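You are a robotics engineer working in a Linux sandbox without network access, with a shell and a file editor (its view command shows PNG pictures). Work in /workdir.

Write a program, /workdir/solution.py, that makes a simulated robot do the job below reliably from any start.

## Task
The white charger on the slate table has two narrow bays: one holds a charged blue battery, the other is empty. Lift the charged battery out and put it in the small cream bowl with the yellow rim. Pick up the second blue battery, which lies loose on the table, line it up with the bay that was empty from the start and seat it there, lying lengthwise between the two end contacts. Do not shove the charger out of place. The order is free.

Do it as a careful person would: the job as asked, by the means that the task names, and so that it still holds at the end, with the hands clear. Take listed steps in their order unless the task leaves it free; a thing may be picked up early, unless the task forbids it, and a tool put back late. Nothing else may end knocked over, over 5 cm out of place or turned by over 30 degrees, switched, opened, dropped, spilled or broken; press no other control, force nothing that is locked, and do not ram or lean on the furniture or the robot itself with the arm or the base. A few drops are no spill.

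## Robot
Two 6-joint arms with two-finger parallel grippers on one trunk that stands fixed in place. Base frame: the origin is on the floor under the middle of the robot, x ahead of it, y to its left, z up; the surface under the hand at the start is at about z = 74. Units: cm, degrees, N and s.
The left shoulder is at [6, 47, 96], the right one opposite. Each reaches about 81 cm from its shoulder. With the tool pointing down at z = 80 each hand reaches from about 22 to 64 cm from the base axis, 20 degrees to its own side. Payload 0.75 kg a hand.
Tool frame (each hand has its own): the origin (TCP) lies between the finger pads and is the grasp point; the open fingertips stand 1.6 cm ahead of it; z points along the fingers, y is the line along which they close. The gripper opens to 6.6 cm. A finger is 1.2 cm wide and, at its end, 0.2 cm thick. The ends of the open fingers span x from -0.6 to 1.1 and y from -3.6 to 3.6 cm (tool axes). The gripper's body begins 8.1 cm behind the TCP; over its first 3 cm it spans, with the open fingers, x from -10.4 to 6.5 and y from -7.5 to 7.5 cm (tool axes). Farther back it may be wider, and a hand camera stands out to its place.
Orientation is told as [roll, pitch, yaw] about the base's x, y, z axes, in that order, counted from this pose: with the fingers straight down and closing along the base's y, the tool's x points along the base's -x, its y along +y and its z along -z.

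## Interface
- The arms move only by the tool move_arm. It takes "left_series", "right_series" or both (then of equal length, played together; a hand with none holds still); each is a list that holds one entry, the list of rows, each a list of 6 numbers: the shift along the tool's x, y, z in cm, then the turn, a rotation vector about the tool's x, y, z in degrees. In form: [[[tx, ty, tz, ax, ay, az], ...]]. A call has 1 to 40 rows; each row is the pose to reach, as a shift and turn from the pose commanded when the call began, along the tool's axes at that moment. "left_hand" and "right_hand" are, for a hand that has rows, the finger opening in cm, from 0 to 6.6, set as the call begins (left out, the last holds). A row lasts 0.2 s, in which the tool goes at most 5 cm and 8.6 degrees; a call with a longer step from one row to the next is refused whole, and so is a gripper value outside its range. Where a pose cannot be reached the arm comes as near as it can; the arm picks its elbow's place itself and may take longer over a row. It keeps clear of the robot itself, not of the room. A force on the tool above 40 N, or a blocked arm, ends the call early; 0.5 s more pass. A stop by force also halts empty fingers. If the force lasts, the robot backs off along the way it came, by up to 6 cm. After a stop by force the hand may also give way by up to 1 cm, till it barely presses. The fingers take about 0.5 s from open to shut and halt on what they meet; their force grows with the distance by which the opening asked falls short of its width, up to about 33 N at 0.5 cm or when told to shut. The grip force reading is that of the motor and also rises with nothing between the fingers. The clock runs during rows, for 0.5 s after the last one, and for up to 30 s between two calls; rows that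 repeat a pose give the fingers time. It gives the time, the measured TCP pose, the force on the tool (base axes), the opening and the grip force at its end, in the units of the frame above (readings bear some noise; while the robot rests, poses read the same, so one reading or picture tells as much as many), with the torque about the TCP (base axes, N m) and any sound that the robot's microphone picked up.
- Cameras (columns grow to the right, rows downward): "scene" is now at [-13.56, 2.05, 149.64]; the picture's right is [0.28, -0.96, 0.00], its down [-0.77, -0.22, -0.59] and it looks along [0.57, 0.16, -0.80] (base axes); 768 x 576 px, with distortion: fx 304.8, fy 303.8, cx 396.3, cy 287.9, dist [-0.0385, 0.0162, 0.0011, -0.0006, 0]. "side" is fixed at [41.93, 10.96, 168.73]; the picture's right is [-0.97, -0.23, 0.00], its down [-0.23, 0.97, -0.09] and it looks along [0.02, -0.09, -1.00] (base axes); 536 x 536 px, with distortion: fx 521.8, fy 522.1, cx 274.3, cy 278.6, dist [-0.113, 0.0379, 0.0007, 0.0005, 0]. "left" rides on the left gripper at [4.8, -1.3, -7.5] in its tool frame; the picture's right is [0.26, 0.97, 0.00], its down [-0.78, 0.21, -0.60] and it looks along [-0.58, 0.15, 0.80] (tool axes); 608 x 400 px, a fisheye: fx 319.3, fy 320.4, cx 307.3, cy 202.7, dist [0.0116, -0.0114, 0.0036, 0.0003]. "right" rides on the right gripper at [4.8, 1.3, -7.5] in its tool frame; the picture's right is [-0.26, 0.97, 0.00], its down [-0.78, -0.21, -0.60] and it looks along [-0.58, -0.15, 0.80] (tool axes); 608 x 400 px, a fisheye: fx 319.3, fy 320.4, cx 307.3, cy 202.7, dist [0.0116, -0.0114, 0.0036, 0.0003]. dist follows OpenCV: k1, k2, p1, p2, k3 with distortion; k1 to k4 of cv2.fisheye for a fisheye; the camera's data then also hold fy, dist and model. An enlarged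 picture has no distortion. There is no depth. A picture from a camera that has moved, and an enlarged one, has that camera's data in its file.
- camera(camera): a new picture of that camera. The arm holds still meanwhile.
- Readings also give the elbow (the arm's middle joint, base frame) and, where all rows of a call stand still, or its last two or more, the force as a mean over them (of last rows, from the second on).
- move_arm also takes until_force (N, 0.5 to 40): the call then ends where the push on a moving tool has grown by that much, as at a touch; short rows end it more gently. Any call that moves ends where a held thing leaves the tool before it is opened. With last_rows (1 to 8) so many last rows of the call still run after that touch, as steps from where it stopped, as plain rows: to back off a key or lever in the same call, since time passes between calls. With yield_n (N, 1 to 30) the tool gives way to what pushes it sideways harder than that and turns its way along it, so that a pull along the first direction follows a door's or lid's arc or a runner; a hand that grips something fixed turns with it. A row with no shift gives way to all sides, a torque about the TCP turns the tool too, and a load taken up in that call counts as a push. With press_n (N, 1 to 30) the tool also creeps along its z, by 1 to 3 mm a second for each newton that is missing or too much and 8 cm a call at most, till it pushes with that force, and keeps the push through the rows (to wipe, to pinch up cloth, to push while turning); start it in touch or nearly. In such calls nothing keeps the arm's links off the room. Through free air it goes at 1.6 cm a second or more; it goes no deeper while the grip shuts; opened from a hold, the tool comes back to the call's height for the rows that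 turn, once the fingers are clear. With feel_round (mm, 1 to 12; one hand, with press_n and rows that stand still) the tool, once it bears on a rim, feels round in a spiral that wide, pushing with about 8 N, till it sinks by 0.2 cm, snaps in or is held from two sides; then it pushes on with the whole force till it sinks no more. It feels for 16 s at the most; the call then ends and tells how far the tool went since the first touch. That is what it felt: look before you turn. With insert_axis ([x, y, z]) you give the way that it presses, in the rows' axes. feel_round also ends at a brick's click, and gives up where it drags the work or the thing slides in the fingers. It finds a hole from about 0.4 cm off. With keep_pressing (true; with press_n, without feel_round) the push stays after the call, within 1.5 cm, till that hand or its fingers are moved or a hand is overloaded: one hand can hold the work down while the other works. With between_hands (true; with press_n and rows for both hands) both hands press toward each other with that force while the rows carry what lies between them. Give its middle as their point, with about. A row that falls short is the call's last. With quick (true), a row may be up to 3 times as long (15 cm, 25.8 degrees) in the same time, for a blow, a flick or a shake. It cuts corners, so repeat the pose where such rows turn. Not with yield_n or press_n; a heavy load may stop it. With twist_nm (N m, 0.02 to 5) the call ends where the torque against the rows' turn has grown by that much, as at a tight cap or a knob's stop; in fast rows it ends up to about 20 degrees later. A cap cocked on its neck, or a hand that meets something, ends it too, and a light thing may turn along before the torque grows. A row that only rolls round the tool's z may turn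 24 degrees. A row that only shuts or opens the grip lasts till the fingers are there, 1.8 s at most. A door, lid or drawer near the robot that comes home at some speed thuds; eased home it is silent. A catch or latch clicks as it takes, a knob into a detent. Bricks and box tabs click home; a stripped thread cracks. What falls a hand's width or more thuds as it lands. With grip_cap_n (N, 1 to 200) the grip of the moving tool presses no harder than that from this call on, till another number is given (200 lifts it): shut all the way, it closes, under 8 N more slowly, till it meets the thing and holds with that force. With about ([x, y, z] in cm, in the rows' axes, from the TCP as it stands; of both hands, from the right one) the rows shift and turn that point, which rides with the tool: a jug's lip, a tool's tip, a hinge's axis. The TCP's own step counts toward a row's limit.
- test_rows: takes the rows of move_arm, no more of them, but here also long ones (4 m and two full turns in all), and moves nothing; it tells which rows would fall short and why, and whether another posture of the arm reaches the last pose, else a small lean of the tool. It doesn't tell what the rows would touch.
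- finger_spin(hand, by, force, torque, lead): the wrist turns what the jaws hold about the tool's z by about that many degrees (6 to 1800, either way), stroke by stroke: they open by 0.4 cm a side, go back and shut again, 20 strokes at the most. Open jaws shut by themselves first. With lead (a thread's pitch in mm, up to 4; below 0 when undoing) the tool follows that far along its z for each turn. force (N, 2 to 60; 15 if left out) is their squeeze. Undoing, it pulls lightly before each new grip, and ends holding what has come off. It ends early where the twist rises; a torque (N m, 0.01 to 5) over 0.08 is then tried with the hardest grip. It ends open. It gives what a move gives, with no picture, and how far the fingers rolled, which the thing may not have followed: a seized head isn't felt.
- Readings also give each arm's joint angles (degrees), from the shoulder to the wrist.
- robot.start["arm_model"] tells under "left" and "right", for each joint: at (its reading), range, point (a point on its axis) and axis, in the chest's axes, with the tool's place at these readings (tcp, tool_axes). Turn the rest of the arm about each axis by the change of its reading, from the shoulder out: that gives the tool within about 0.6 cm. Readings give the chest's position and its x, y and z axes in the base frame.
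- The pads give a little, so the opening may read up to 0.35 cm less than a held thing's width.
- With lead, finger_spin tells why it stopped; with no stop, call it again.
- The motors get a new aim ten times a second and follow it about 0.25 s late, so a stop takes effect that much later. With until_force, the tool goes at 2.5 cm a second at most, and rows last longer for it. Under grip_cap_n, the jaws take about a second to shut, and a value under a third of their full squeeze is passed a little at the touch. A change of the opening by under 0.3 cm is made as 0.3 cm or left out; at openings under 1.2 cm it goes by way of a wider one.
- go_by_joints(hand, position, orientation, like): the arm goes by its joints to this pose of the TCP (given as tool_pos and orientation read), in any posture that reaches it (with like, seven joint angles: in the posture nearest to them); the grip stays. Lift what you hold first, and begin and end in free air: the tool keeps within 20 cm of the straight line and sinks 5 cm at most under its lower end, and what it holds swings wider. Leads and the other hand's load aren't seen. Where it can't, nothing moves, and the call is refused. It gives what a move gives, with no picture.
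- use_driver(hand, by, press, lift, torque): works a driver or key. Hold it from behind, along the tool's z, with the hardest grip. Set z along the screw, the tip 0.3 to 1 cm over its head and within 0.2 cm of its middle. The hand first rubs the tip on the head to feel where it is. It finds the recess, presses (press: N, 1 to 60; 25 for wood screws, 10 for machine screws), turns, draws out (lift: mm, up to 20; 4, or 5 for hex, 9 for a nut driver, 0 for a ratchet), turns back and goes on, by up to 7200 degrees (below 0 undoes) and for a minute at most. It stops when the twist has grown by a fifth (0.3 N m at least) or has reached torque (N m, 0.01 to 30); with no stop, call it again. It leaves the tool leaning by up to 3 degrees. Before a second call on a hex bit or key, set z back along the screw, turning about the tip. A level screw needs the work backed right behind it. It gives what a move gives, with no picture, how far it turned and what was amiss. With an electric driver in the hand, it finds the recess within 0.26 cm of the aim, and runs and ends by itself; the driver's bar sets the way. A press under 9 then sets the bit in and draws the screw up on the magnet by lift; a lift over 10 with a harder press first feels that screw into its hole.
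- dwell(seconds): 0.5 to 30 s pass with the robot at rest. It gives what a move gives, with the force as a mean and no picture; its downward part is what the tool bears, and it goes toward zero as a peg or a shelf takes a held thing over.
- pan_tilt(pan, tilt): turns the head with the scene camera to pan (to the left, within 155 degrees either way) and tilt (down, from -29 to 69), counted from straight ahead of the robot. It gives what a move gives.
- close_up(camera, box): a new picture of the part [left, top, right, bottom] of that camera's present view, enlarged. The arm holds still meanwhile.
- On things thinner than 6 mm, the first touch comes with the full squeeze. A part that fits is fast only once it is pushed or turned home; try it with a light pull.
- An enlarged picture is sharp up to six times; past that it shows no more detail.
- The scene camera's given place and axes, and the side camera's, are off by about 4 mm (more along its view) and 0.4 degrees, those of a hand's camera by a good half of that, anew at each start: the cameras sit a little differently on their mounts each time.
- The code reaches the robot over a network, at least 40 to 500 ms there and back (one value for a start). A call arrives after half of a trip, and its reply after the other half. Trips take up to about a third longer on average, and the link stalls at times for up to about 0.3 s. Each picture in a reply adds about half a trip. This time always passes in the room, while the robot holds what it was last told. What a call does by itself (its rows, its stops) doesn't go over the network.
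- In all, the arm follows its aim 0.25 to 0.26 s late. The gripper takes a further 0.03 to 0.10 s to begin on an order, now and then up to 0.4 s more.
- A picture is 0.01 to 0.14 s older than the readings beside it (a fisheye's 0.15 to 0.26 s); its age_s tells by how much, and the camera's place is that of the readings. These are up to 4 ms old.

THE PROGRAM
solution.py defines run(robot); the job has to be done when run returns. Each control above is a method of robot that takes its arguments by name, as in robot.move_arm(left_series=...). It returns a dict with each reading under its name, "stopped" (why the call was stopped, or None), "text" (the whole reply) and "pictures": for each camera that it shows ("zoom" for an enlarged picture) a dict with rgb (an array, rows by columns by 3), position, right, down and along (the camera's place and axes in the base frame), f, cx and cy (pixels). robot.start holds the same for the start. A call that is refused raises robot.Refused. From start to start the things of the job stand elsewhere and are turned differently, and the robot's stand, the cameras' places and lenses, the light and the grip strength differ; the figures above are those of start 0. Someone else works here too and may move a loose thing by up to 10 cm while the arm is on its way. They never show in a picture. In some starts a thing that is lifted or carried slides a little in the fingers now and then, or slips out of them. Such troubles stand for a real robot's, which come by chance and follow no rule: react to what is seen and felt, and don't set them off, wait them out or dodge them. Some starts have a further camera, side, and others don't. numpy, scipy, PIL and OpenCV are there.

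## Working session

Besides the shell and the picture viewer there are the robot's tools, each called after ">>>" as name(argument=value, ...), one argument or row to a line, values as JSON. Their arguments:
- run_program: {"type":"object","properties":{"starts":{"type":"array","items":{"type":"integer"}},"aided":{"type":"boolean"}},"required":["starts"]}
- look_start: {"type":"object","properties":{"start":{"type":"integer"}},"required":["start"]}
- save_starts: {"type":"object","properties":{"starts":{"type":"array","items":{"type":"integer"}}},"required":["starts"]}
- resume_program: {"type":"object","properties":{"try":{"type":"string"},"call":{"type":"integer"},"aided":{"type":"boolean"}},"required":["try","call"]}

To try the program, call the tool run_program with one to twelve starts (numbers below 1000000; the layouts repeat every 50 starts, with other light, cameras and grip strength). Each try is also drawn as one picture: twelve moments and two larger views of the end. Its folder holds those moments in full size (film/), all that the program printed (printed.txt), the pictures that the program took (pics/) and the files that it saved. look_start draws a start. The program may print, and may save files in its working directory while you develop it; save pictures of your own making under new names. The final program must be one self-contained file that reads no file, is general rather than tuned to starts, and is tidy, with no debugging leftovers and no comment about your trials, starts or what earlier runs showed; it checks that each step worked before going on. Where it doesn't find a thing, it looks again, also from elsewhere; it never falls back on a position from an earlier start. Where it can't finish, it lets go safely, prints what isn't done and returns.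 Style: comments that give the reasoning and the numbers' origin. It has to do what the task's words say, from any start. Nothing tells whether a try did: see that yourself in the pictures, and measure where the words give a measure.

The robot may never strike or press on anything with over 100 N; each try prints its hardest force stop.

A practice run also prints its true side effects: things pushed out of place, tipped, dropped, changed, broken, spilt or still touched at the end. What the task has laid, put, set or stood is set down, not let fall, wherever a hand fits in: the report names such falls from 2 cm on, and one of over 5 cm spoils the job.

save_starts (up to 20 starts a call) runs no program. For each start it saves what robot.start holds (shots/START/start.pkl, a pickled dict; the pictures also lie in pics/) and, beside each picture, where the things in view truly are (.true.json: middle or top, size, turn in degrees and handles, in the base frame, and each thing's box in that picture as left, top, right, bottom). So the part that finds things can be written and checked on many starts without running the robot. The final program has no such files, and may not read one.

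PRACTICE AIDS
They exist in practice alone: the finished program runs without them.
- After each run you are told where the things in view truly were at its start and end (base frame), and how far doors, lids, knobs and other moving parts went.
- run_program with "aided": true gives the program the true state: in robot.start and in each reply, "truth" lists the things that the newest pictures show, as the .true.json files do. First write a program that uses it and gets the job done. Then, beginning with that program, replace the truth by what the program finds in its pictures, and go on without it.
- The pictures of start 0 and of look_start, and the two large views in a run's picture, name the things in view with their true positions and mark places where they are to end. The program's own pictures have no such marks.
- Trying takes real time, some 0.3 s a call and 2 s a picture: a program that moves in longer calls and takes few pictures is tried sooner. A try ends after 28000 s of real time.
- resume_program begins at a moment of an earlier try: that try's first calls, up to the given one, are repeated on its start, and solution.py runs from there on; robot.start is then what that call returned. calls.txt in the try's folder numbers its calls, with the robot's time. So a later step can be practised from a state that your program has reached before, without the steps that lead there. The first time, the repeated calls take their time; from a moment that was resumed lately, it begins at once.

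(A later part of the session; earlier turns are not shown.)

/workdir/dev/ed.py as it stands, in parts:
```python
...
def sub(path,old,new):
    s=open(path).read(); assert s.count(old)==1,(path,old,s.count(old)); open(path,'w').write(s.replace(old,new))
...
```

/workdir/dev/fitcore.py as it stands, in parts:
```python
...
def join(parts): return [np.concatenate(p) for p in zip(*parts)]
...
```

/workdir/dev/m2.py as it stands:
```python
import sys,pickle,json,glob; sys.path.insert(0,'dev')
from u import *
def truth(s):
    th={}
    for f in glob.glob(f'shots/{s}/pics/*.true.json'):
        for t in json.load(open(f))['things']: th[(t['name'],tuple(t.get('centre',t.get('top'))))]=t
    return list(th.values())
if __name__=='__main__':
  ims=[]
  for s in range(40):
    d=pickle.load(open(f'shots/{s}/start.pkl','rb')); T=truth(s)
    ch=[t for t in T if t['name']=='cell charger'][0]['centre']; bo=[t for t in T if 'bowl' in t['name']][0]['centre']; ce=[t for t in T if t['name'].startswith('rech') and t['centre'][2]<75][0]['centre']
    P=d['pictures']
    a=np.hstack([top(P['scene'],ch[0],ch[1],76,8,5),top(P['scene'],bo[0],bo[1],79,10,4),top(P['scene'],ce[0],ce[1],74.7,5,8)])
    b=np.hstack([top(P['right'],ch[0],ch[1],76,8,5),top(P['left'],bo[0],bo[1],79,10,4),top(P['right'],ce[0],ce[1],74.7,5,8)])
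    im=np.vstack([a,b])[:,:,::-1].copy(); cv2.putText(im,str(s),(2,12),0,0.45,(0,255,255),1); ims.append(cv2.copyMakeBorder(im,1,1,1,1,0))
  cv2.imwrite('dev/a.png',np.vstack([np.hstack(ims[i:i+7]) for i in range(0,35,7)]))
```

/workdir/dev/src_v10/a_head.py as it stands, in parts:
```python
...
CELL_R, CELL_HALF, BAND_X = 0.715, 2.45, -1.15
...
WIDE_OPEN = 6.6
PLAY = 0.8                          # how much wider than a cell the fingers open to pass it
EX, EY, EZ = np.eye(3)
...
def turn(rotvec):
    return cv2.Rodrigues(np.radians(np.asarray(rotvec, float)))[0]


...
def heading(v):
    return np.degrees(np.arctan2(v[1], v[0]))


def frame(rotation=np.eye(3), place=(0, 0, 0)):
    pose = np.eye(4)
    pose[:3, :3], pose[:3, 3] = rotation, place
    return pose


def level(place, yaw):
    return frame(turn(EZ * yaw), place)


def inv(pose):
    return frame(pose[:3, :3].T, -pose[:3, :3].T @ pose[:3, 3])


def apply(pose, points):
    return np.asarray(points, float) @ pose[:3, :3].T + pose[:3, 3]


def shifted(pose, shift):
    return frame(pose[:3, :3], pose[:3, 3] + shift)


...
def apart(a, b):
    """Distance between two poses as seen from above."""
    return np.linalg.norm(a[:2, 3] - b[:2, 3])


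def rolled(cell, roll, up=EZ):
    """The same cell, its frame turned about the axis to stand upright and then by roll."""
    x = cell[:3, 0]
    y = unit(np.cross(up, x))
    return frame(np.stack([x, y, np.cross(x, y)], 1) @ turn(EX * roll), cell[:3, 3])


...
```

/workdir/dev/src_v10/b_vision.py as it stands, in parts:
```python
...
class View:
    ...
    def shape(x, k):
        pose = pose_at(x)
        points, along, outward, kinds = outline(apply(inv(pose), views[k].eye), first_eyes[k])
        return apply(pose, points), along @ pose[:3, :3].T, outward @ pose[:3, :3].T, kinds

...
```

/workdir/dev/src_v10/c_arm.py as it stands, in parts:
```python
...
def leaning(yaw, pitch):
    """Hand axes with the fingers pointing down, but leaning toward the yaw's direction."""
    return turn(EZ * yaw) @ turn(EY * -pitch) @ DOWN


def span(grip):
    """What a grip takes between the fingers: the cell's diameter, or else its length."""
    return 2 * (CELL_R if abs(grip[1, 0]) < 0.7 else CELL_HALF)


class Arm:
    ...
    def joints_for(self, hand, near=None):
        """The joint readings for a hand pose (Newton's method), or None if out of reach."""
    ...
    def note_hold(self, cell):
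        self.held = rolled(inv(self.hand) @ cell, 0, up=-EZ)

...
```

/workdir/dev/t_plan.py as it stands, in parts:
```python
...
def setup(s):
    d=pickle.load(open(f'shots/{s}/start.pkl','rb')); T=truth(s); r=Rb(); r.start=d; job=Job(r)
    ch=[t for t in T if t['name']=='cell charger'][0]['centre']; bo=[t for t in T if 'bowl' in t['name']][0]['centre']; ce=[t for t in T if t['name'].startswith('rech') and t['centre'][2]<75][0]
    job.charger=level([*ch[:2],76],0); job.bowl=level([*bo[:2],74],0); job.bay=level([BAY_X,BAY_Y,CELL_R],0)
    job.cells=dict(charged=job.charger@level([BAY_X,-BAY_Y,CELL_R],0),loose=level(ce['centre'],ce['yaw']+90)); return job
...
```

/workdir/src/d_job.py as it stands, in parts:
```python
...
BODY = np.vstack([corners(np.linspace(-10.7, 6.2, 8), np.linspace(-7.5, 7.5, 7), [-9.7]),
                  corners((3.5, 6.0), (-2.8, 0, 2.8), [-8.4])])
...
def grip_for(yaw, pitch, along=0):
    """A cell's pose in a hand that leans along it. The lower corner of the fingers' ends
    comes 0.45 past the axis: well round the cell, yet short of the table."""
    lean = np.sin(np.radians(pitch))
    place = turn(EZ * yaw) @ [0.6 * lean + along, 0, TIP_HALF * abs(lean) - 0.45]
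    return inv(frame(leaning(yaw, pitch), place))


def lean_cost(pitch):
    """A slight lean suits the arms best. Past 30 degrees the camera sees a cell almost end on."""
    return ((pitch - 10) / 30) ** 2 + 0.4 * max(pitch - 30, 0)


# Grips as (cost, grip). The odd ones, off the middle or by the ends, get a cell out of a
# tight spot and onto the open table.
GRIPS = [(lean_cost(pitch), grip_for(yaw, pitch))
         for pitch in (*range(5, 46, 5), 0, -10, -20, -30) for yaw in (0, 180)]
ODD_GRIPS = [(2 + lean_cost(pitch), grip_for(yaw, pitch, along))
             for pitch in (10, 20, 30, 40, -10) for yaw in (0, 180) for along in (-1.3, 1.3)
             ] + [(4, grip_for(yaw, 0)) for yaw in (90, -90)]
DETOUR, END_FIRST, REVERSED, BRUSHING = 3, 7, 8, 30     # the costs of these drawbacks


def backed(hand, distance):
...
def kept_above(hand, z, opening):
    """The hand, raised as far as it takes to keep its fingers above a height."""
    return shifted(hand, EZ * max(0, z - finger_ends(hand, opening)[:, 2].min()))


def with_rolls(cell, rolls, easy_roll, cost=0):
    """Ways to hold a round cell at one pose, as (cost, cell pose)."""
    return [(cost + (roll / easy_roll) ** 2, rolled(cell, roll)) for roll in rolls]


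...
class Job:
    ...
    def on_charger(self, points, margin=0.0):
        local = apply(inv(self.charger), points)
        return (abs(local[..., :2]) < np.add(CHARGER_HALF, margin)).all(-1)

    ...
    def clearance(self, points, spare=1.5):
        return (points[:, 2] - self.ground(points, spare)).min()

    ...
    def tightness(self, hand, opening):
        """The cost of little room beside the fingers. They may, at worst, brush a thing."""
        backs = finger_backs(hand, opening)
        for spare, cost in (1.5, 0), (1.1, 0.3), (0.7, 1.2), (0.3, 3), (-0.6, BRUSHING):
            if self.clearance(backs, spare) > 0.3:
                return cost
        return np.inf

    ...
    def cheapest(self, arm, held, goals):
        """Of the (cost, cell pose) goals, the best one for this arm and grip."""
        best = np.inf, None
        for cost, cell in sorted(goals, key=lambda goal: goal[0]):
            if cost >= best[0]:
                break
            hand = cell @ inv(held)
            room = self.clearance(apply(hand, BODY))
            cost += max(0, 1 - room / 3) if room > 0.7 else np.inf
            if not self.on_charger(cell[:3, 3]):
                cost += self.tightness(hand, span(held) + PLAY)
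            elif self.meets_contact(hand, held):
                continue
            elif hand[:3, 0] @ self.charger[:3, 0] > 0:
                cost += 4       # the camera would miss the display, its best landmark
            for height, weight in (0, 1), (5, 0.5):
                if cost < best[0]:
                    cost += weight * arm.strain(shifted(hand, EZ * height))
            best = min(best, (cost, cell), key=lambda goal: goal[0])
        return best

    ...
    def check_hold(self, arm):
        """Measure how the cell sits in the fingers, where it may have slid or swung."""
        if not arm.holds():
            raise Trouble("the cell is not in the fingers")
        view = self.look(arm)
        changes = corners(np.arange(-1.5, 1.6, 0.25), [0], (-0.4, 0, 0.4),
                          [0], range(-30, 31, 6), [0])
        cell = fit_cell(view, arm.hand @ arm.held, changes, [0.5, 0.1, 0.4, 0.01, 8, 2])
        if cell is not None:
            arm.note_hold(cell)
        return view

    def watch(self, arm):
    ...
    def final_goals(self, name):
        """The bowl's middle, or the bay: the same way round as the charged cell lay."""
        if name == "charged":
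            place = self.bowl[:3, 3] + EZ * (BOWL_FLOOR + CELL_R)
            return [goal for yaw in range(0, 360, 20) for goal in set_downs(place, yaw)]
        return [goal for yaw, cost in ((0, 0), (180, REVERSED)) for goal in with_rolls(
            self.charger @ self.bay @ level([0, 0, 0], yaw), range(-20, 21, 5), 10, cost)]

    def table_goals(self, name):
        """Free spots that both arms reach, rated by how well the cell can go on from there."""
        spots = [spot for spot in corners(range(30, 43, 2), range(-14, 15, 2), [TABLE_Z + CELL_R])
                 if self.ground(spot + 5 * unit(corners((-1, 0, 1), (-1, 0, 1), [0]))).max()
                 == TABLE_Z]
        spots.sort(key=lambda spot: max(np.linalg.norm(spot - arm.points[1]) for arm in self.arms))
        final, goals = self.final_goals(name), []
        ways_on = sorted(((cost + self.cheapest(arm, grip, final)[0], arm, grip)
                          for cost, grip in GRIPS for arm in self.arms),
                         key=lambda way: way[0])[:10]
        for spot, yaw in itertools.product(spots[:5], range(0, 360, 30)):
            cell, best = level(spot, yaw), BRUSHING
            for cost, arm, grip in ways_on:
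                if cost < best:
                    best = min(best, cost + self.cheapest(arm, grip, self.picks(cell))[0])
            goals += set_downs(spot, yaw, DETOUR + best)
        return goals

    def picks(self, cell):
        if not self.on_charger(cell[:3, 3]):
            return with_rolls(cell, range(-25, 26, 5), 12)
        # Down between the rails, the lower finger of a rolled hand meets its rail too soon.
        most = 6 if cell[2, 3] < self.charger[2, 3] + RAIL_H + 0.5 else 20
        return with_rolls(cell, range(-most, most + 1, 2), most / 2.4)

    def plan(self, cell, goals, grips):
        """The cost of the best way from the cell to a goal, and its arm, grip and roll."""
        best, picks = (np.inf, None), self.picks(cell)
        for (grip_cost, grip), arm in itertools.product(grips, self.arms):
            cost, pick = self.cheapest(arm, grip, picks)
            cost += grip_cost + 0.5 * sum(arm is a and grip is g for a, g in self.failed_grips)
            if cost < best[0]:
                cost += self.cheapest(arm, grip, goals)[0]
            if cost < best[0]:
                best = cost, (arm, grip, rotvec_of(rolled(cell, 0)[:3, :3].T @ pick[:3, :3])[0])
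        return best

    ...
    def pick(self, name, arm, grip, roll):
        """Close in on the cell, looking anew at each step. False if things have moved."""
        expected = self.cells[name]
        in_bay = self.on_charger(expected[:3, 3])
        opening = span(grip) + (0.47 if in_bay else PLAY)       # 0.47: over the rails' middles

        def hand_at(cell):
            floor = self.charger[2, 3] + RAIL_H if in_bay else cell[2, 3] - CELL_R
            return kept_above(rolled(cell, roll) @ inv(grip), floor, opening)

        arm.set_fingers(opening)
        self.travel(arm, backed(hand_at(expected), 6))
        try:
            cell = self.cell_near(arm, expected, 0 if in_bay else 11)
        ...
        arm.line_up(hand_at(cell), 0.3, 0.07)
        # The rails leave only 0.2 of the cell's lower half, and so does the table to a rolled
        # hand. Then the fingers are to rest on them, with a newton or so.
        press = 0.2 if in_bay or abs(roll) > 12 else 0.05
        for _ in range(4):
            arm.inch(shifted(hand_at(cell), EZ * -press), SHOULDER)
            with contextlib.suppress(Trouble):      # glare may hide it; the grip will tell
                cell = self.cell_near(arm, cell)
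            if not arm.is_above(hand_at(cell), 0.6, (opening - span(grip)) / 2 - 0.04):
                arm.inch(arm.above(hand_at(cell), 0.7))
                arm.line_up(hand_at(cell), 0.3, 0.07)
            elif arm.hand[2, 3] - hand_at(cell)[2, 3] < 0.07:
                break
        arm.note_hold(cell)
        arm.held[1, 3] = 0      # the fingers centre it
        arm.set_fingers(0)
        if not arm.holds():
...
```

View /tmp/seq.png

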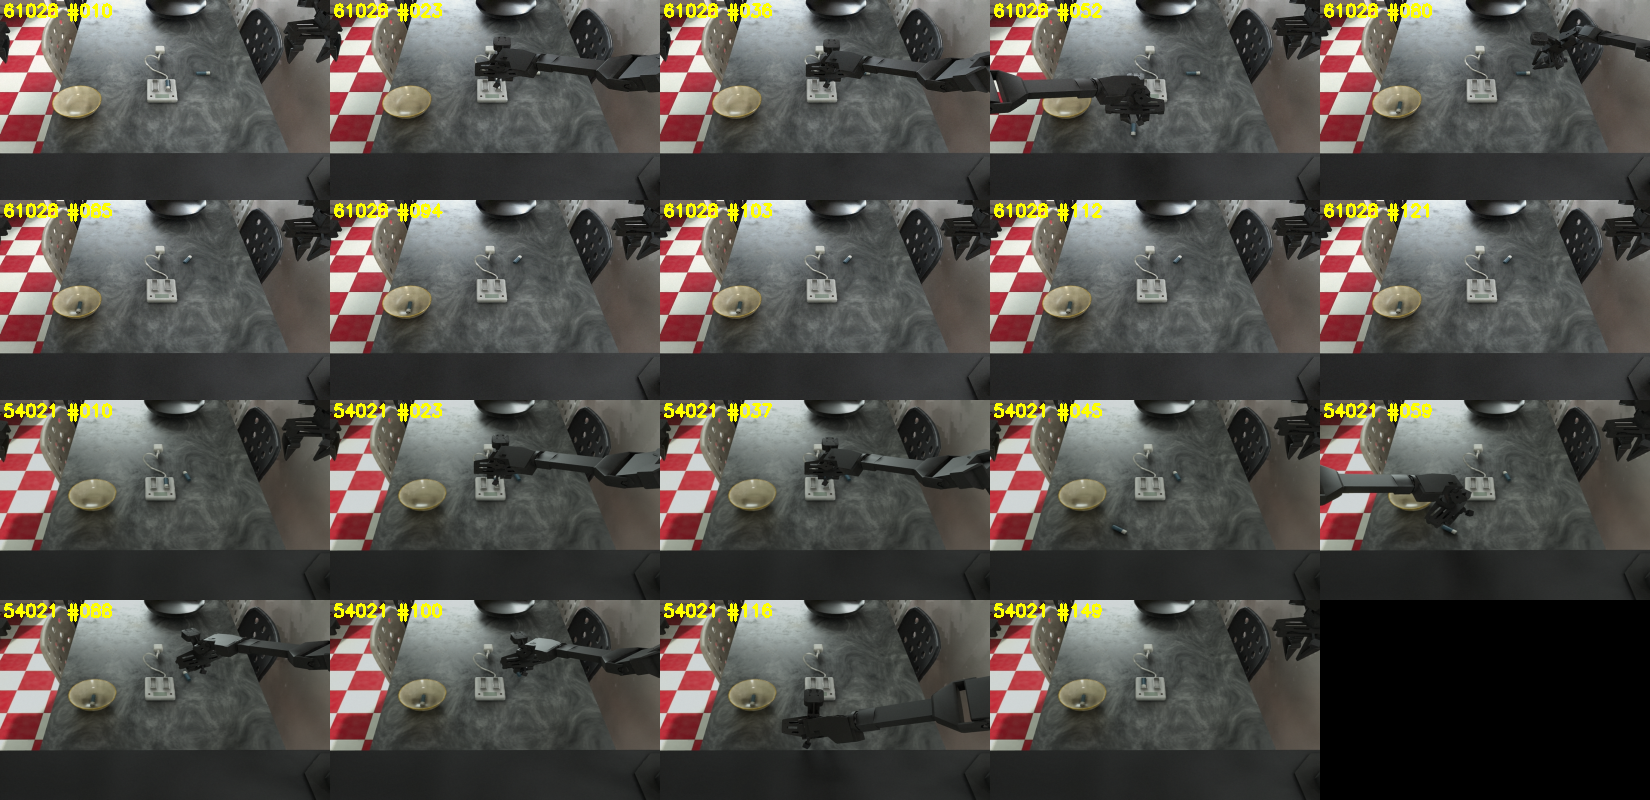

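```bash
cd /workdir && cat dev/t_odd.py; echo ------; cat dev/t_plan.py | head -60; echo ------; cat dev/moved.py; echo -----; cat dev/u.py; echo ----; cat dev/drop.py; echo; cat dev/crowd.py; cat dev/ed.py
```

```text
src=open('dev/t_plan.py').read().split("if __name__")[0]; exec(src)
rng=np.random.default_rng(int(sys.argv[1]))
for s in map(int,sys.argv[2:]):
    for p,y in (([-1.6,.4,.65],163),([-1.3,-4.1,.65],0),([-1.2,0,.65],0),([4.2,0.1,.65],0),([1.9,-1.3,1.2],-46),([-3.5,1,.65],90),([-1.2,-2.2,1.6],0)):
        job=setup(s); job.cells['charged']=job.charger@level(p,y); print(s,p,y,' , '.join(legs(job,'charged')),flush=True)
------
import sys,pickle,time; sys.path.insert(0,'dev')
import glob
exec('\n'.join(open(f).read() for f in sorted(glob.glob('src/[a-z]_*.py'))))
from m2 import truth
np.set_printoptions(precision=1,suppress=True,linewidth=200)
class Rb: pass
def setup(s):
    d=pickle.load(open(f'shots/{s}/start.pkl','rb')); T=truth(s); r=Rb(); r.start=d; job=Job(r)
    ch=[t for t in T if t['name']=='cell charger'][0]['centre']; bo=[t for t in T if 'bowl' in t['name']][0]['centre']; ce=[t for t in T if t['name'].startswith('rech') and t['centre'][2]<75][0]
    job.charger=level([*ch[:2],76],0); job.bowl=level([*bo[:2],74],0); job.bay=level([BAY_X,BAY_Y,CELL_R],0)
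    job.cells=dict(charged=job.charger@level([BAY_X,-BAY_Y,CELL_R],0),loose=level(ce['centre'],ce['yaw']+90)); return job
def legs(job,name):
    out=[]; job.bystander,=(c for o,c in job.cells.items() if o!=name)
    for _ in range(5):
        t0=time.time(); cell,spots=job.cells[name],job.table_goals(name); fin=job.final_goals(name)
        d=job.plan(cell,fin,GRIPS); e=job.plan(cell,spots,GRIPS+ODD_GRIPS)
        c,p=d if d[0]<e[0] else e
        if p is None: return out+['NONE']
        arm,grip,roll=p; g=job.cheapest(arm,grip,fin if p is d[1] else spots)[1]; job.cells[name]=g
        out.append(f"{arm.name[0]} {'END ' if abs(grip[1,0])>.7 else 'OFF ' if np.linalg.norm(grip[:3,3])>1 else ''}p{np.degrees(np.arcsin(grip[2,0]*-np.sign(grip[0,0]))):.0f} r{roll:.0f}>{g[:2,3].round().astype(int)} h{heading(g[:3,0]):.0f} r{np.degrees(np.arcsin(g[2,1])):.0f} c{c:.1f}/{d[0]:.1f} {time.time()-t0:.0f}s")
        if p is d[1]: return out
    return out+['LOOP']
if __name__=='__main__':
    for s in map(int,sys.argv[1:]):
        job=setup(s); print(s,job.charger[:2,3],' , '.join(legs(job,'charged')),' ## ',' , '.join(legs(job,'loose')),flush=True)
------
import sys,re,ast,numpy as np,os
for run in sys.argv[1:]:
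    if not os.path.exists(run+'/dev.txt'): continue
    T=open(run+'/dev.txt').read().splitlines(); last=None; phase=''; held=False; others={}
    for l in T:
        if re.search(r' (PICK|SEAT|PUT_IN_BOWL|LAY_DOWN|SURVEY)',l): phase=l[7:].strip()
        if 'set_fingers' in l:
            if held or l.split()[3]=='0': last=None
            held=l.split()[3]=='0'
        if 'truth' in l and '] [' in l:
            k=l.index('] ['); cells=ast.literal_eval(l[l.index('truth')+5:k+1].strip()); others.update(dict(ast.literal_eval(l[k+2:])))
            cells=[c for c in cells if c[0][2]<75]
            if len(cells)==1 and not held:
                a,b=last,cells[0]
                if a:
                        d=np.linalg.norm(np.subtract(a[0],b[0]))
                        if d>1.0: print(run,l[:7],phase,a[:2],'->',b[:2],'d%.1f'%d,'bowl %.1f'%np.linalg.norm(np.subtract(b[0][:2],others['bowl'])),'chg',np.round(np.subtract(b[0][:2],others['rger']),1))
                last=b
-----
import json,cv2,numpy as np
def load(f):
    f=f[:-4] if f.endswith('.png') else f
    c=json.load(open(f+'.json'))
    for k in ('position','right','down','along','dist'):
        if k in c: c[k]=np.array(c[k],float)
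    c['rgb']=cv2.imread(f+'.png')[:,:,::-1].copy()
    return c
def project(c,P):
    d=np.asarray(P,float)-c['position']; x,y,z=d@c['right'],d@c['down'],d@c['along']
    fy=c.get('fy',c['f'])
    if c.get('model')=='fisheye':
        r=np.hypot(x,y)+1e-12; t=np.arctan2(r,z); k=c['dist']; td=t*(1+k[0]*t**2+k[1]*t**4+k[2]*t**6+k[3]*t**8)
        return np.stack([c['cx']+c['f']*td*x/r,c['cy']+fy*td*y/r],-1)
    x=x/z;y=y/z
    if 'dist' in c:
        k=c['dist']; r2=x*x+y*y; g=1+k[0]*r2+k[1]*r2**2+k[4]*r2**3
        x,y=x*g+2*k[2]*x*y+k[3]*(r2+2*x*x),y*g+k[2]*(r2+2*y*y)+2*k[3]*x*y
    return np.stack([c['cx']+c['f']*x,c['cy']+fy*y],-1)
def top(c,x0,y0,z,half,ppc):
    n=int(2*half*ppc); a=(np.arange(n)+.5)/ppc-half
    X,Y=np.meshgrid(x0-a,y0-a,indexing='ij')
    uv=project(c,np.stack([X,Y,np.full_like(X,z)],-1)).astype(np.float32)
    return cv2.remap(c['rgb'],uv[...,0],uv[...,1],cv2.INTER_CUBIC)
----
# ---- development only: drop cells on purpose along their real way, to practise recovery ----
_travel=Job.travel; _drops={'charged':3,'loose':3}
def travel(job,arm,goal,margin=4.0,pace=3.0):
    if not hasattr(job,'rng'): job.rng=np.random.default_rng(int(abs(np.sum(job.robot.start['left_tool_pos'])*1000)))
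    name='loose' if job.bystander is job.cells['charged'] else 'charged'
    if margin==0.9 and _drops[name]:
        _drops[name]-=1; share=job.rng.uniform(0.05,0.8)
        if job.on_charger((goal@arm.held)[:3,3]): share=1-share
        _travel(job,arm,nudged(arm.hand,change_between(arm.hand,goal)*share),margin,pace)
        p=inv(job.charger)@arm.hand@arm.held; arm.set_fingers(2.4); job.robot.dwell(seconds=1)
        raise Trouble(f'DROP of {name} at {p[:3,3].round(1)} yaw {heading(p[:3,0]):.0f}')
    _travel(job,arm,goal,margin,pace)
Job.travel=travel

# ---- development only: drag the bowl up to the charger first, then start afresh ----
_run2=run
def run(robot):
    job=Job(robot); job.prepare(); job.survey(); job.park(*job.arms); arm=job.arms[0]
    arm.set_fingers(0)
    at=job.bowl[:3,3]; goal=job.charger[:3,3]*[1,1,0]+[0.5,13.0,74]; way=unit(goal-at)
    hand=lambda p,z: frame(leaning(-40,10),p+EZ*z)
    job.travel(arm,hand(at,4.0))
    arm.move(hand(at+way*5.5,4.0),pace=0.4); arm.move(hand(goal+way*6.2,4.0),pace=0.25)
    arm.move(hand(goal+way*3,4.5)); arm.move(hand(goal+way*3,14)); job.park(arm); arm.set_fingers(6.6)
    o=robot.camera(camera='left'); p=robot.camera(camera='right')
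    class R:
        start=dict(robot.start); Refused=robot.Refused
        def __getattr__(s,k): return getattr(robot,k)
    R.start.update({k:v for k,v in arm.readings.items() if k!='pictures'})
    R.start['pictures']={**robot.start['pictures'],**o['pictures'],**p['pictures']}
    _run2(R())
A,B,C,D='src/a_head.py','src/b_vision.py','src/c_arm.py','src/d_job.py'
def sub(path,old,new):
    s=open(path).read(); assert s.count(old)==1,(path,old,s.count(old)); open(path,'w').write(s.replace(old,new))
def between(path,a,b,new):
    s=open(path).read(); i=s.index(a); j=s.index(b,i); open(path,'w').write(s[:i]+new+s[j:])
```

>>> save_starts(
  starts=[40,41,42,43,44,45,46,47,48,49],
)

```text
shots/40: start.pkl, pics/000_scene.true.json, pics/000_right.true.json, pics/000_left.true.json, pics/000_side.true.json
shots/41: start.pkl, pics/000_scene.true.json, pics/000_right.true.json, pics/000_left.true.json, pics/000_side.true.json
shots/42: start.pkl, pics/000_scene.true.json, pics/000_right.true.json, pics/000_left.true.json, pics/000_side.true.json
shots/43: start.pkl, pics/000_scene.true.json, pics/000_right.true.json, pics/000_left.true.json, pics/000_side.true.json
shots/44: start.pkl, pics/000_scene.true.json, pics/000_right.true.json, pics/000_left.true.json, pics/000_side.true.json
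shots/45: start.pkl, pics/000_scene.true.json, pics/000_right.true.json, pics/000_left.true.json, pics/000_side.true.json
shots/46: start.pkl, pics/000_scene.true.json, pics/000_right.true.json, pics/000_left.true.json, pics/000_side.true.json
shots/47: start.pkl, pics/000_scene.true.json, pics/000_right.true.json, pics/000_left.true.json, pics/000_side.true.json
shots/48: start.pkl, pics/000_scene.true.json, pics/000_right.true.json, pics/000_left.true.json, pics/000_side.true.json
shots/49: start.pkl, pics/000_scene.true.json, pics/000_right.true.json, pics/000_left.true.json, pics/000_side.true.json
```

```bash
cd /workdir && cat > dev/t_cover.py <<'E'
src=open('dev/t_plan.py').read().split("if __name__")[0]; exec(src)
from multiprocessing import Pool
def grips(): return GRIPS+ODD_GRIPS
def one(s):
    rng=np.random.default_rng(s); out=[]; job=setup(s); c0=job.cells['loose'][:3,3].copy(); b0=job.bowl.copy()
    for k in range(int(sys.argv[1])):
        a=rng.uniform(0,360); d=rng.uniform(4,10); mv=turn(EZ*a)@EX*d
        job.bowl=b0; job.bystander=level(b0[:3,3]+EZ*1.2,0); cell=level(c0+mv,rng.uniform(0,360))
        if not job.on_charger(cell[:3,3],2.6) and apart(cell,b0)>10 and cell[0,3]>20:
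            picks=job.picks(cell); best=np.inf
            for gc,g in sorted(grips(),key=lambda g:g[0]):
                for arm in job.arms[::-1]:
                    if gc<best and best>6: best=min(best,gc+job.cheapest(arm,g,picks)[0])
            out.append(('cell',s,cell[:2,3],heading(cell[:3,0]),best))
        job.bowl=shifted(b0,mv); job.bystander=job.cells['loose']
        if k%3==0 and not job.on_charger(job.bowl[:3,3],6.5) and job.bowl[0,3]>24:
            fin=job.final_goals('charged'); best=np.inf
            for gc,g in sorted(GRIPS,key=lambda g:g[0]):
                for arm in job.arms:
                    if gc<best and best>6: best=min(best,gc+job.cheapest(arm,g,fin)[0])
            out.append(('bowl',s,job.bowl[:2,3],0,best))
    return out
if __name__=='__main__':
    P=np.array([[*setup(s).cells['loose'][:2,3],*setup(s).bowl[:2,3]] for s in range(50)]); print(P.min(0),P.max(0))
    print('cell dist from right shoulder',np.sort(np.hypot(P[:,0]-6,P[:,1]+47)).round()[-12:]); print('bowl dist from left shoulder',np.sort(np.hypot(P[:,2]-6,P[:,3]-47)).round()[-12:])
    with Pool(2) as p: R=sum(p.map(one,range(50),1),[])
    pickle.dump(R,open('/tmp/cover.pkl','wb'))
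    for kind in('cell','bowl'):
        r=[x for x in R if x[0]==kind]; c=np.array([x[4] for x in r]); print(kind,len(r),'none',np.isinf(c).sum(),'>=30',((c>=30)&np.isfinite(c)).sum(),'>10',((c>10)&(c<30)).sum())
        for x in r:
            if x[4]>=20: print('  ',x[1],x[2],f'h{x[3]:.0f} dist {np.hypot(x[2][0]-6,47-abs(x[2][1])):.1f} cost {x[4]:.1f}')
E
time OMP_NUM_THREADS=1 timeout 560 python3 dev/t_cover.py 18
```

```text
Traceback (most recent call last):
  File "/workdir/dev/t_cover.py", line 24, in <module>
    P=np.array([[*setup(s).cells['loose'][:2,3],*setup(s).bowl[:2,3]] for s in range(50)]); print(P.min(0),P.max(0))
                  ~~~~~^^^
  File "<string>", line 8, in setup
  File "<string>", line 963, in __init__
AttributeError: 'Rb' object has no attribute 'Refused'

real	0m0.514s
user	0m0.348s
sys	0m0.075s
```

```bash
cd /workdir && sed -i 's/^class Rb: pass/class Rb: Refused=KeyError/' dev/t_plan.py && time OMP_NUM_THREADS=1 timeout 560 python3 dev/t_cover.py 18
```

```text
[ 25.6 -34.6  27.    4.9] [60.  -9.9 53.6 24.3]
cell dist from right shoulder [52. 52. 53. 56. 56. 56. 57. 59. 60. 60. 60. 61.]
bowl dist from left shoulder [51. 51. 51. 52. 53. 53. 54. 55. 56. 56. 57. 59.]
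cell 859 none 0 >=30 0 >10 0
bowl 287 none 0 >=30 0 >10 0
real	0m12.535s
user	0m21.920s
sys	0m0.376s
```

```bash
cd /workdir && cat > dev/t_far.py <<'E'
src=open('dev/t_plan.py').read().split("if __name__")[0]; exec(src)
job=setup(28); job.bystander=level(job.bowl[:3,3]+EZ*1.2,0); spots=job.table_goals('loose')
print('      '+' '.join(f'{y:10d}' for y in range(0,181,15)))
for dist in (64,66,68,70,71,72,73,74,75,76):
    row=[]
    for off in range(0,181,15):
        cell=level(np.array([6,-47,74.72])+turn(EZ*26.6)@EX*dist,26.6-off)
        c,p=job.plan(cell,spots,GRIPS+ODD_GRIPS)
        if p is None: row.append('-'); continue
        arm,grip,roll=p; h=rolled(cell,roll)@inv(grip)
        row.append(f"{'E' if abs(grip[1,0])>.7 else 'p%d'%round(np.degrees(np.arcsin(abs(grip[2,0]))))}r{abs(roll):.0f}:{c:.0f}")
    print(f'{dist:5d}',' '.join(f'{r:>10}' for r in row),flush=True)
E
time python3 dev/t_far.py; python3 - <<'E'
import cv2,numpy as np
ims=[cv2.imread(f'/workdir/runs/031_start61028/pics/{f}.png') for f in ('079_right','082_right')]
z=cv2.imread('/workdir/runs/031_start61028/pics/085_zoom.png'); z=cv2.resize(z,(1216,int(z.shape[0]*1216/z.shape[1])))
cv2.imwrite('/tmp/a.png',np.vstack([np.hstack(ims),z]))
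E
```

```text
               0         15         30         45         60         75         90        105        120        135        150        165        180
   64    p25r0:5    p30r0:4    p30r5:5   p30r10:5   p30r15:6   p20r20:8    p5r25:9   p15r20:8   p25r15:6   p30r10:6    p30r5:5    p30r0:5    p25r0:5
   66    p30r0:5    p30r5:5   p30r10:6   p30r15:6   p30r20:8  p20r25:10   p5r25:11  p15r25:10   p25r20:8   p30r15:7   p30r10:6    p30r5:6    p30r0:5
   68    p30r0:8    p30r5:8   p30r15:8   p30r20:9  p30r25:11  p20r25:16          -  p20r25:16  p25r25:11   p30r20:9   p30r15:8   p30r10:9    p30r0:9
   70   p40r0:12  p30r15:12  p30r20:12  p30r25:13          -          -          -          -          -  p30r25:13  p30r20:12  p30r15:13   p40r0:13
   71   p40r0:13  p40r10:14  p30r20:14  p30r25:15          -          -          -          -          -  p30r25:16  p30r20:15   p40r5:15   p40r0:15
   72   p40r0:15  p40r10:16  p40r20:18          -          -          -          -          -          -          -  p40r20:19  p40r10:17   p40r0:17
   73          -          -          -          -          -          -          -          -          -          -          -          -          -
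   74          -          -          -          -          -          -          -          -          -          -          -          -          -
   75          -          -          -          -          -          -          -          -          -          -          -          -          -
   76          -          -          -          -          -          -          -          -          -          -          -          -          -
real	0m37.659s
user	0m37.553s
sys	0m0.031s
```

View /tmp/a.png

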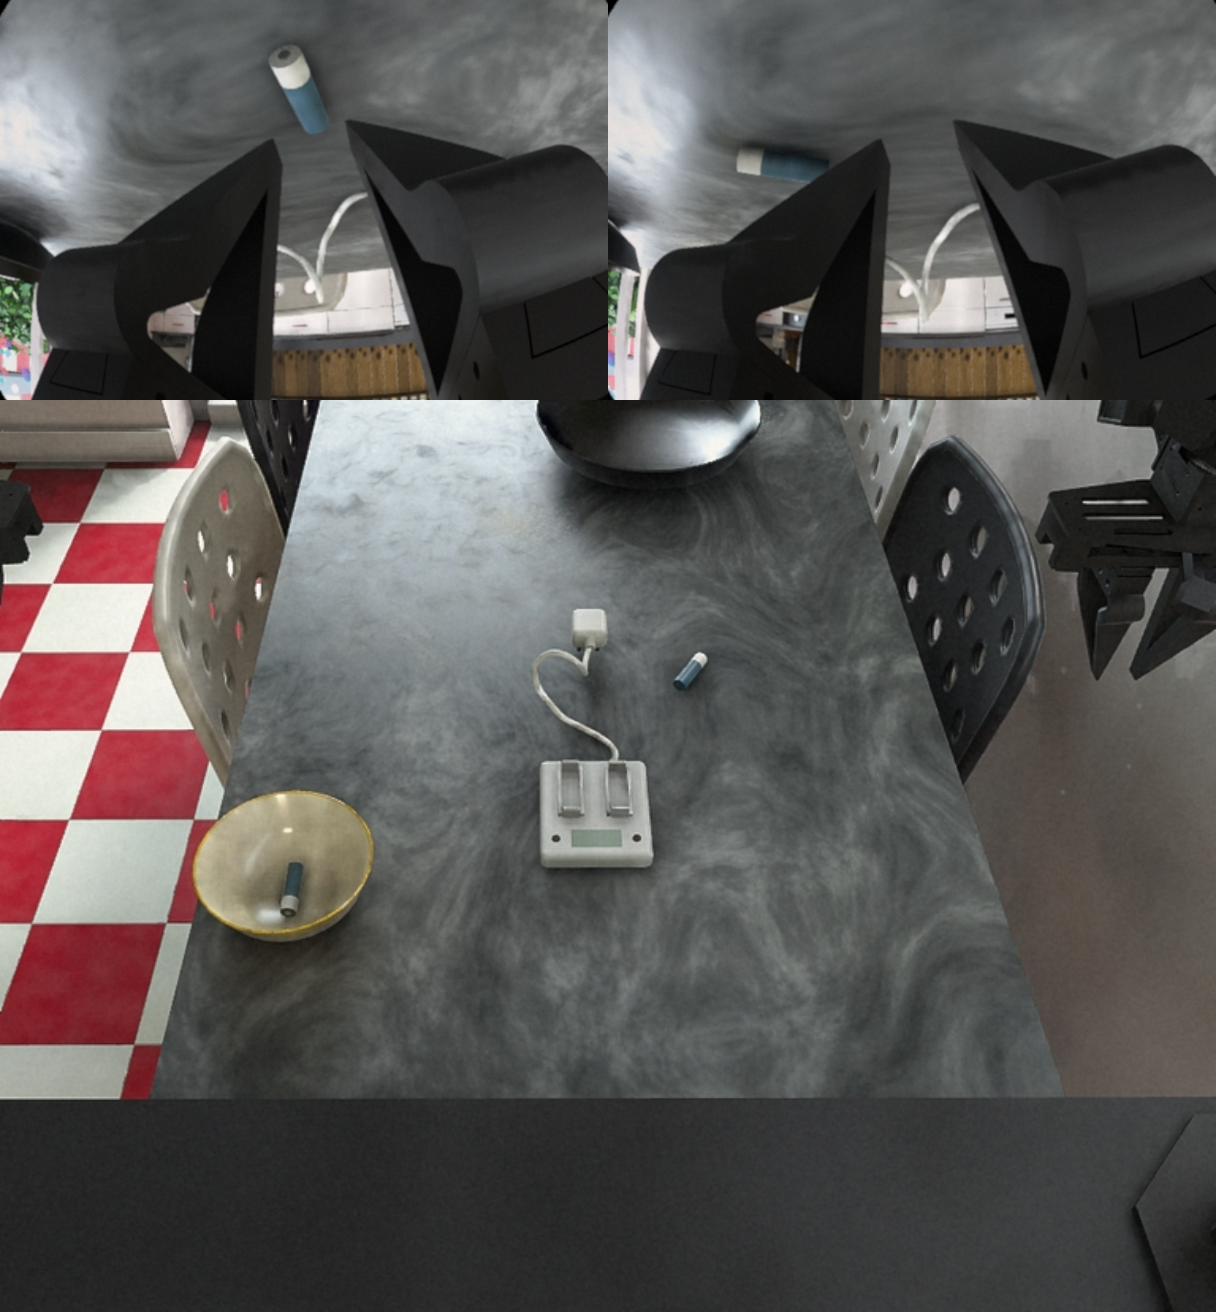

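```bash
cd /workdir && python3 - <<'E'
exec(open('dev/ed.py').read())
sub(D,'''    def picks(self, cell):
        if not self.on_charger(cell[:3, 3]):
            return with_rolls(cell, range(-25, 26, 5), 12)
''','''    def picks(self, cell, grip):
        if not self.on_charger(cell[:3, 3]):
            # The table limits the roll of a grip round the cell. One by its flat ends may
            # slant as far as the gripper's body allows, and so gets a far, crosswise cell.
            most = 25 if span(grip) < CELL_HALF else 50
            return with_rolls(cell, range(-most, most + 1, 5), 12)
''')
sub(D,'''                    best = min(best, cost + self.cheapest(arm, grip, self.picks(cell))[0])
''','''                    best = min(best, cost + self.cheapest(arm, grip, self.picks(cell, grip))[0])
''')
sub(D,'''        best, picks = (np.inf, None), self.picks(cell)
''','''        best = np.inf, None
''')
sub(D,'''            cost, pick = self.cheapest(arm, grip, picks)
''','''            cost, pick = self.cheapest(arm, grip, self.picks(cell, grip))
''')
E
time python3 dev/t_far.py; grep -h "PICK" runs/*/dev.txt | grep -E "\[ ?-?0\.00 +-?1\.00" | wc -l; grep -E "PICK.*\[ ?-?0\.00 +-?1\.00" runs/*/dev.txt | cut -c1-170 | tail
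```

```text
               0         15         30         45         60         75         90        105        120        135        150        165        180
   64    p25r0:5    p30r0:4    p30r5:5   p30r10:5   p30r15:6   p20r20:8    p5r25:9   p15r20:8   p25r15:6   p30r10:6    p30r5:5    p30r0:5    p25r0:5
   66    p30r0:5    p30r5:5   p30r10:6   p30r15:6   p30r20:8  p20r25:10   p5r25:11  p15r25:10   p25r20:8   p30r15:7   p30r10:6    p30r5:6    p30r0:5
   68    p30r0:8    p30r5:8   p30r15:8   p30r20:9  p30r25:11  p20r25:16    Er35:18  p20r25:16  p25r25:11   p30r20:9   p30r15:8   p30r10:9    p30r0:9
   70   p40r0:12  p30r15:12  p30r20:12  p30r25:13          -    Er40:23    Er40:22          -          -  p30r25:13  p30r20:12  p30r15:13   p40r0:13
   71   p40r0:13  p40r10:14  p30r20:14  p30r25:15          -    Er50:29    Er45:25    Er45:26          -  p30r25:16  p30r20:15   p40r5:15   p40r0:15
   72   p40r0:15  p40r10:16  p40r20:18          -          -          -          -          -          -          -  p40r20:19  p40r10:17   p40r0:17
   73          -          -          -          -          -          -          -          -          -          -          -          -          -
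   74          -          -          -          -          -          -          -          -          -          -          -          -          -
   75          -          -          -          -          -          -          -          -          -          -          -          -          -
   76          -          -          -          -          -          -          -          -          -          -          -          -          -
0
real	0m46.409s
user	0m46.421s
sys	0m0.065s
```

```bash
cd /workdir && cat > /tmp/lim.py <<'E'
src=open('dev/t_plan.py').read().split("if __name__")[0]; exec(src)
job=setup(28); job.bystander=level(job.bowl[:3,3]+EZ*1.2,0); arm=job.arms[1]
arm.low[2]=3
cell=level([69,-15.5,74.72],-33)
print(arm.low,arm.high)
for yaw in (90,-90):
    for roll in (-55,-50,-45,-40,40,45,50,55):
        h=rolled(cell,roll)@inv(grip_for(yaw,0)); q=arm.joints_for(h)
        if q is not None: print('end',yaw,roll,q,'room',round(job.clearance(apply(h,BODY)),1),'tight',job.tightness(h,5.7))
for p in (20,30,40,45):
    for roll in (-40,-35,-30,-25,25,30,35,40):
        h=rolled(cell,roll)@inv(grip_for(0,p)); q=arm.joints_for(h)
        if q is not None: print('side',p,roll,q,'room',round(job.clearance(apply(h,BODY)),1),'tight',job.tightness(h,2.23),'raise',round(kept_above(h,74,2.23)[2,3]-h[2,3],2))
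E
python3 /tmp/lim.py; grep -h "PICK" runs/*/dev.txt | sed -E 's/.*(left|right) \[([^]]*)\] pitch ([0-9]+) roll (-?[0-9]+).*/\2|\3|\4/' | awk -F'|' '{split($1,a," "); k=(a[2]>0.7||a[2]<-0.7)?"END":"side"; r=$3<0?-$3:$3; print k, "p" $2, (r>=20?"r20+":(r>=10?"r10+":"r0"))}' | sort | uniq -c
```

```text
[-173. -102.    3. -173.   10. -173.] [173.  68. 176. 173. 124. 173.]
side 20 30 [27.4 67.4 42.  -6.4 35.5 69.8] room 2.8 tight 0 raise 0.31
side 20 35 [26.7 64.6 49.6 -2.9 26.2 68.1] room 1.9 tight 0 raise 0.38
side 20 40 [25.9 62.9 55.5  3.7 17.7 63.2] room 1.0 tight 0 raise 0.44
side 30 30 [ 30.7  66.   47.3 -29.7  31.   92.6] room 1.4 tight 0 raise 0.31
side 30 35 [ 30.   63.9  53.7 -34.5  22.8 100. ] room 0.6 tight 0 raise 0.38
side 30 40 [ 29.4  62.5  58.8 -44.1  15.4 111.8] room -0.2 tight inf raise 0.44
side 40 30 [ 33.8  67.3  48.3 -52.5  33.6 115. ] room -0.2 tight 0 raise 0.31
side 40 35 [ 33.3  65.5  53.9 -61.5  27.9 127.3] room -0.9 tight inf raise 0.38
side 40 40 [ 32.9  64.3  58.4 -74.1  23.6 142.9] room -1.6 tight inf raise 0.44
side 45 35 [ 34.9  67.1  52.5 -69.7  32.4 135.4] room -1.6 tight inf raise 0.38
side 45 40 [ 34.5  66.   56.8 -80.4  29.  149.5] room -2.3 tight inf raise 0.44
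    180 END p r0
      4 side p0 r0
     58 side p10 r0
      2 side p10 r10+
      1 side p10 r20+
     36 side p15 r0
      3 side p15 r10+
     35 side p20 r0
      9 side p20 r10+
     24 side p25 r0
      7 side p25 r10+
     42 side p30 r0
      4 side p30 r10+
      1 side p35 r0
      3 side p40 r0
     67 side p5 r0
      5 side p5 r10+
```

```bash
cd /workdir && cat > /tmp/lim.py <<'E'
src=open('dev/t_plan.py').read().split("if __name__")[0]; exec(src)
job=setup(28); job.bystander=level(job.bowl[:3,3]+EZ*1.2,0); arm=job.arms[1]
arm.low[:]=-200; arm.high[:]=200
cell=level([69,-15.5,74.72],-33)
for yaw in (90,-90):
    for roll in (35,40,45,50,55):
        h=rolled(cell,roll)@inv(grip_for(yaw,0)); q=arm.joints_for(h)
        wrist=apply(h@inv(arm.home_hand),arm.points[4])
        print('end',yaw,roll,q,'wrist',round(np.linalg.norm(wrist-arm.points[1]),1),'room',round(job.clearance(apply(h,BODY)),1),'tight',job.tightness(h,5.7))
print('radial lean only')
for dist in (68,70,71,72,73,74,75,76):
    for lean in (25,30,35,40,45,50):
        h=frame(leaning(26.6,lean),np.array([6,-47,74.4])+turn(EZ*26.6)@EX*dist); q=arm.joints_for(h)
        if q is not None: print(dist,lean,q[[1,2,4]],end=' | ')
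    print()
E
python3 /tmp/lim.py
```

```text
end 90 35 None wrist 60.6 room 3.8 tight 0
end 90 40 [ 20.   72.9  32.7  32.7  45.6 -54.3] wrist 59.5 room 3.0 tight 0
end 90 45 [ 19.2  70.   41.   43.3  39.2 -64.9] wrist 58.5 room 2.1 tight 0
end 90 50 [ 18.4  68.7  46.6  55.7  35.3 -77.3] wrist 57.7 room 1.2 tight 0
end 90 55 [ 17.7  68.3  50.6  69.2  33.7 -90.7] wrist 57.0 room 0.4 tight 0
end -90 35 None wrist 60.2 room 2.2 tight 0
end -90 40 [ 19.8  71.7  35.9  34.1  44.  123.8] wrist 59.2 room 0.9 tight 0
end -90 45 [ 19.   69.5  43.1  44.8  38.2 113. ] wrist 58.3 room -0.3 tight 0
end -90 50 [ 18.2  68.5  48.1  57.4  34.8 100.5] wrist 57.5 room -1.5 tight 0
end -90 55 [17.5 68.3 51.6 70.9 33.5 87.2] wrist 56.9 room -2.7 tight 0
radial lean only
68 25 [68.5 35.8 50.8] | 68 30 [63.5 47.7 38.9] | 68 35 [60.4 56.1 28.6] | 68 40 [58.5 62.6 18.9] | 68 45 [57.3 67.9  9.8] | 
70 30 [70.9 32.5 46.7] | 70 35 [65.9 44.8 34.4] | 70 40 [63.  53.1 23.9] | 70 45 [61.3 59.4 14.3] | 70 50 [60.5 64.3  5.3] | 
71 35 [69.4 37.5 38.1] | 71 40 [65.7 47.5 26.9] | 71 45 [63.6 54.6 16.9] | 71 50 [62.5 60.   7.6] | 
72 35 [74.5 27.2 43.4] | 72 40 [68.9 40.8 30.3] | 72 45 [66.1 49.2 19.7] | 72 50 [64.7 55.2 10.2] | 
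73 40 [73.1 32.2 34.8] | 73 45 [69.2 42.9 23. ] | 73 50 [67.2 49.9 13. ] | 
74 45 [72.9 35.  27.1] | 74 50 [70.1 43.7 16.2] | 
75 50 [73.7 36.2 20.2] | 
```

```bash
cd /workdir && cp dev/src_v10/*.py src/ && python3 - <<'E'
exec(open('dev/ed.py').read())
sub(C,'''    return 2 * (CELL_R if abs(grip[1, 0]) < 0.7 else CELL_HALF)
''','''    return 2 * (CELL_R if abs(grip[1, 0]) < 0.95 else CELL_HALF)


def skew(grip):
    """By how much the shutting fingers turn a cell that they meet aslant, or else 0."""
    return -np.degrees(np.arctan(grip[1, 0] / grip[1, 1])) if 0.3 < abs(grip[1, 0]) < 0.95 else 0


def opening_for(grip, play=PLAY):
    return WIDE_OPEN if skew(grip) else span(grip) + play
''')
sub(D,'''# Grips as (cost, grip). The odd ones, off the middle or by the ends, get a cell out of a
# tight spot and onto the open table.
''','''# Grips as (cost, grip). The odd ones only get a cell onto the open table: off the middle or
# by the ends from a tight spot, and aslant from so far out that the hand has to lean
# straight away from the shoulder, however the cell lies.
''')
sub(D,'''             ] + [(4, grip_for(yaw, 0)) for yaw in (90, -90)]
''','''             ] + [(4, grip_for(yaw, 0)) for yaw in (90, -90)]
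ODD_GRIPS += [(6 + lean_cost(pitch), grip_for(side * yaw, pitch))
              for pitch in (30, 40) for yaw in (30, 45, 60, 90, 120, 135, 150) for side in (1, -1)]
''')
sub(D,'''self.tightness(hand, span(held) + PLAY)''','''self.tightness(hand, opening_for(held))''')
sub(D,'''    def picks(self, cell):
        if not self.on_charger(cell[:3, 3]):
''','''    def picks(self, cell, grip):
        if skew(grip):      # to be turned, a cell needs a level grip and a flat table
            return [] if self.on_charger(cell[:3, 3], CELL_HALF) else with_rolls(cell, [0], 1)
        if not self.on_charger(cell[:3, 3]):
''')
sub(D,'''                    best = min(best, cost + self.cheapest(arm, grip, self.picks(cell))[0])
''','''                    best = min(best, cost + self.cheapest(arm, grip, self.picks(cell, grip))[0])
''')
sub(D,'''        best, picks = (np.inf, None), self.picks(cell)
''','''        best = np.inf, None
''')
sub(D,'''            cost, pick = self.cheapest(arm, grip, picks)
''','''            cost, pick = self.cheapest(arm, grip, self.picks(cell, grip))
''')
sub(D,'''        opening = span(grip) + (0.47 if in_bay else PLAY)       # 0.47: over the rails' middles
''','''        play = 0.47 if in_bay else PLAY     # 0.47 puts the fingers over the rails' middles
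        opening = opening_for(grip, play)
''')
sub(D,'''0.6, (opening - span(grip)) / 2 - 0.04):''','''0.6, play / 2 - 0.04):''')
sub(D,'''        arm.note_hold(cell)
        arm.held[1, 3] = 0      # the fingers centre it
''','''        arm.note_hold(rolled(cell, 0) @ level([0, 0, 0], skew(grip)))
        arm.held[1, 3] = 0      # the fingers centre it
''')
E
sed -i "s/row.append(f\"{'E' if abs(grip\[1,0\])>.7 else 'p%d'%round(np.degrees(np.arcsin(abs(grip\[2,0\]))))}r/row.append(f\"{'E' if abs(grip[1,0])>.95 else 's%.0f'%abs(skew(grip)) if skew(grip) else ''}p{np.degrees(np.arcsin(abs(grip[0,2]))):.0f}r/" dev/t_far.py; sed -i 's/>10}/>12}/; s/y:10d/y:12d/; s/(64,66,68,70,71,72,73,74,75,76)/(62,64,66,68,69,70,71,72)/' dev/t_far.py; time python3 dev/t_far.py
python3 - <<'E'
import glob
exec('\n'.join(open(f).read() for f in sorted(glob.glob('/workdir/src/[a-z]_*.py'))))
for yaw in (30,-45,60,120,-150,90):
    g=grip_for(yaw,40); print(yaw,round(skew(g)),(g@level([0,0,0],skew(g)))[:3,0].round(2),g[:3,3].round(2))
E
```

```text
                 0           15           30           45           60           75           90          105          120          135          150          165          180
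   62      p25r0:4      p25r0:4      p25r0:4      p25r5:5     p25r10:5     p20r15:6      p5r20:7     p15r15:6     p25r10:5      p25r5:5      p25r0:4      p25r0:4      p25r0:4
   64      p25r0:5      p30r0:4      p30r5:5     p30r10:5     p30r15:6     p20r20:8      p5r25:9     p15r20:8     p25r15:6     p30r10:6      p30r5:5      p30r0:5      p25r0:5
   66      p30r0:5      p30r5:5     p30r10:6     p30r15:6     p30r20:8    p20r25:10     p5r25:11    p15r25:10     p25r20:8     p30r15:7     p30r10:6      p30r5:6      p30r0:5
   68      p30r0:8      p30r5:8     p30r15:8     p30r20:9    p30r25:11   Ep30r10:12    Ep30r5:12   Ep30r10:13    p25r25:11     p30r20:9     p30r15:8     p30r10:9      p30r0:9
   69     p35r0:10    p30r10:10    p30r15:10    p30r20:11    p30r25:13   Ep30r10:13   Ep30r10:13   Ep30r10:14    p30r25:13    p30r20:11    p30r20:10    p30r10:10     p35r0:11
   70     p40r0:12    p30r15:12    p30r20:12    p30r25:13  s60p40r0:19   Ep30r15:15   Ep30r10:14   Ep30r10:16  s60p40r0:18    p30r25:13    p30r20:12    p30r15:13     p40r0:13
   71     p40r0:13    p40r10:14    p30r20:14    p30r25:15            -   Ep30r15:16   Ep30r15:16   Ep30r15:16            -    p30r25:16    p30r20:15     p40r5:15     p40r0:15
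   72     p40r0:15    p40r10:16    p40r20:18            -            -            -            -            -            -            -    p40r20:19    p40r10:17     p40r0:17
30 30 [-0.77  0.    0.64] [ 0.22  0.   -0.34]
-45 -45 [-0.77  0.    0.64] [ 0.22 -0.   -0.34]
60 60 [-0.77 -0.    0.64] [ 0.22  0.   -0.34]
120 -60 [ 0.77 -0.   -0.64] [ 0.22  0.   -0.34]
-150 30 [ 0.77 -0.   -0.64] [ 0.22  0.   -0.34]
90 0 [-0. -1.  0.] [ 0.22 -0.   -0.34]
real	0m54.863s
user	0m54.838s
sys	0m0.059s
```

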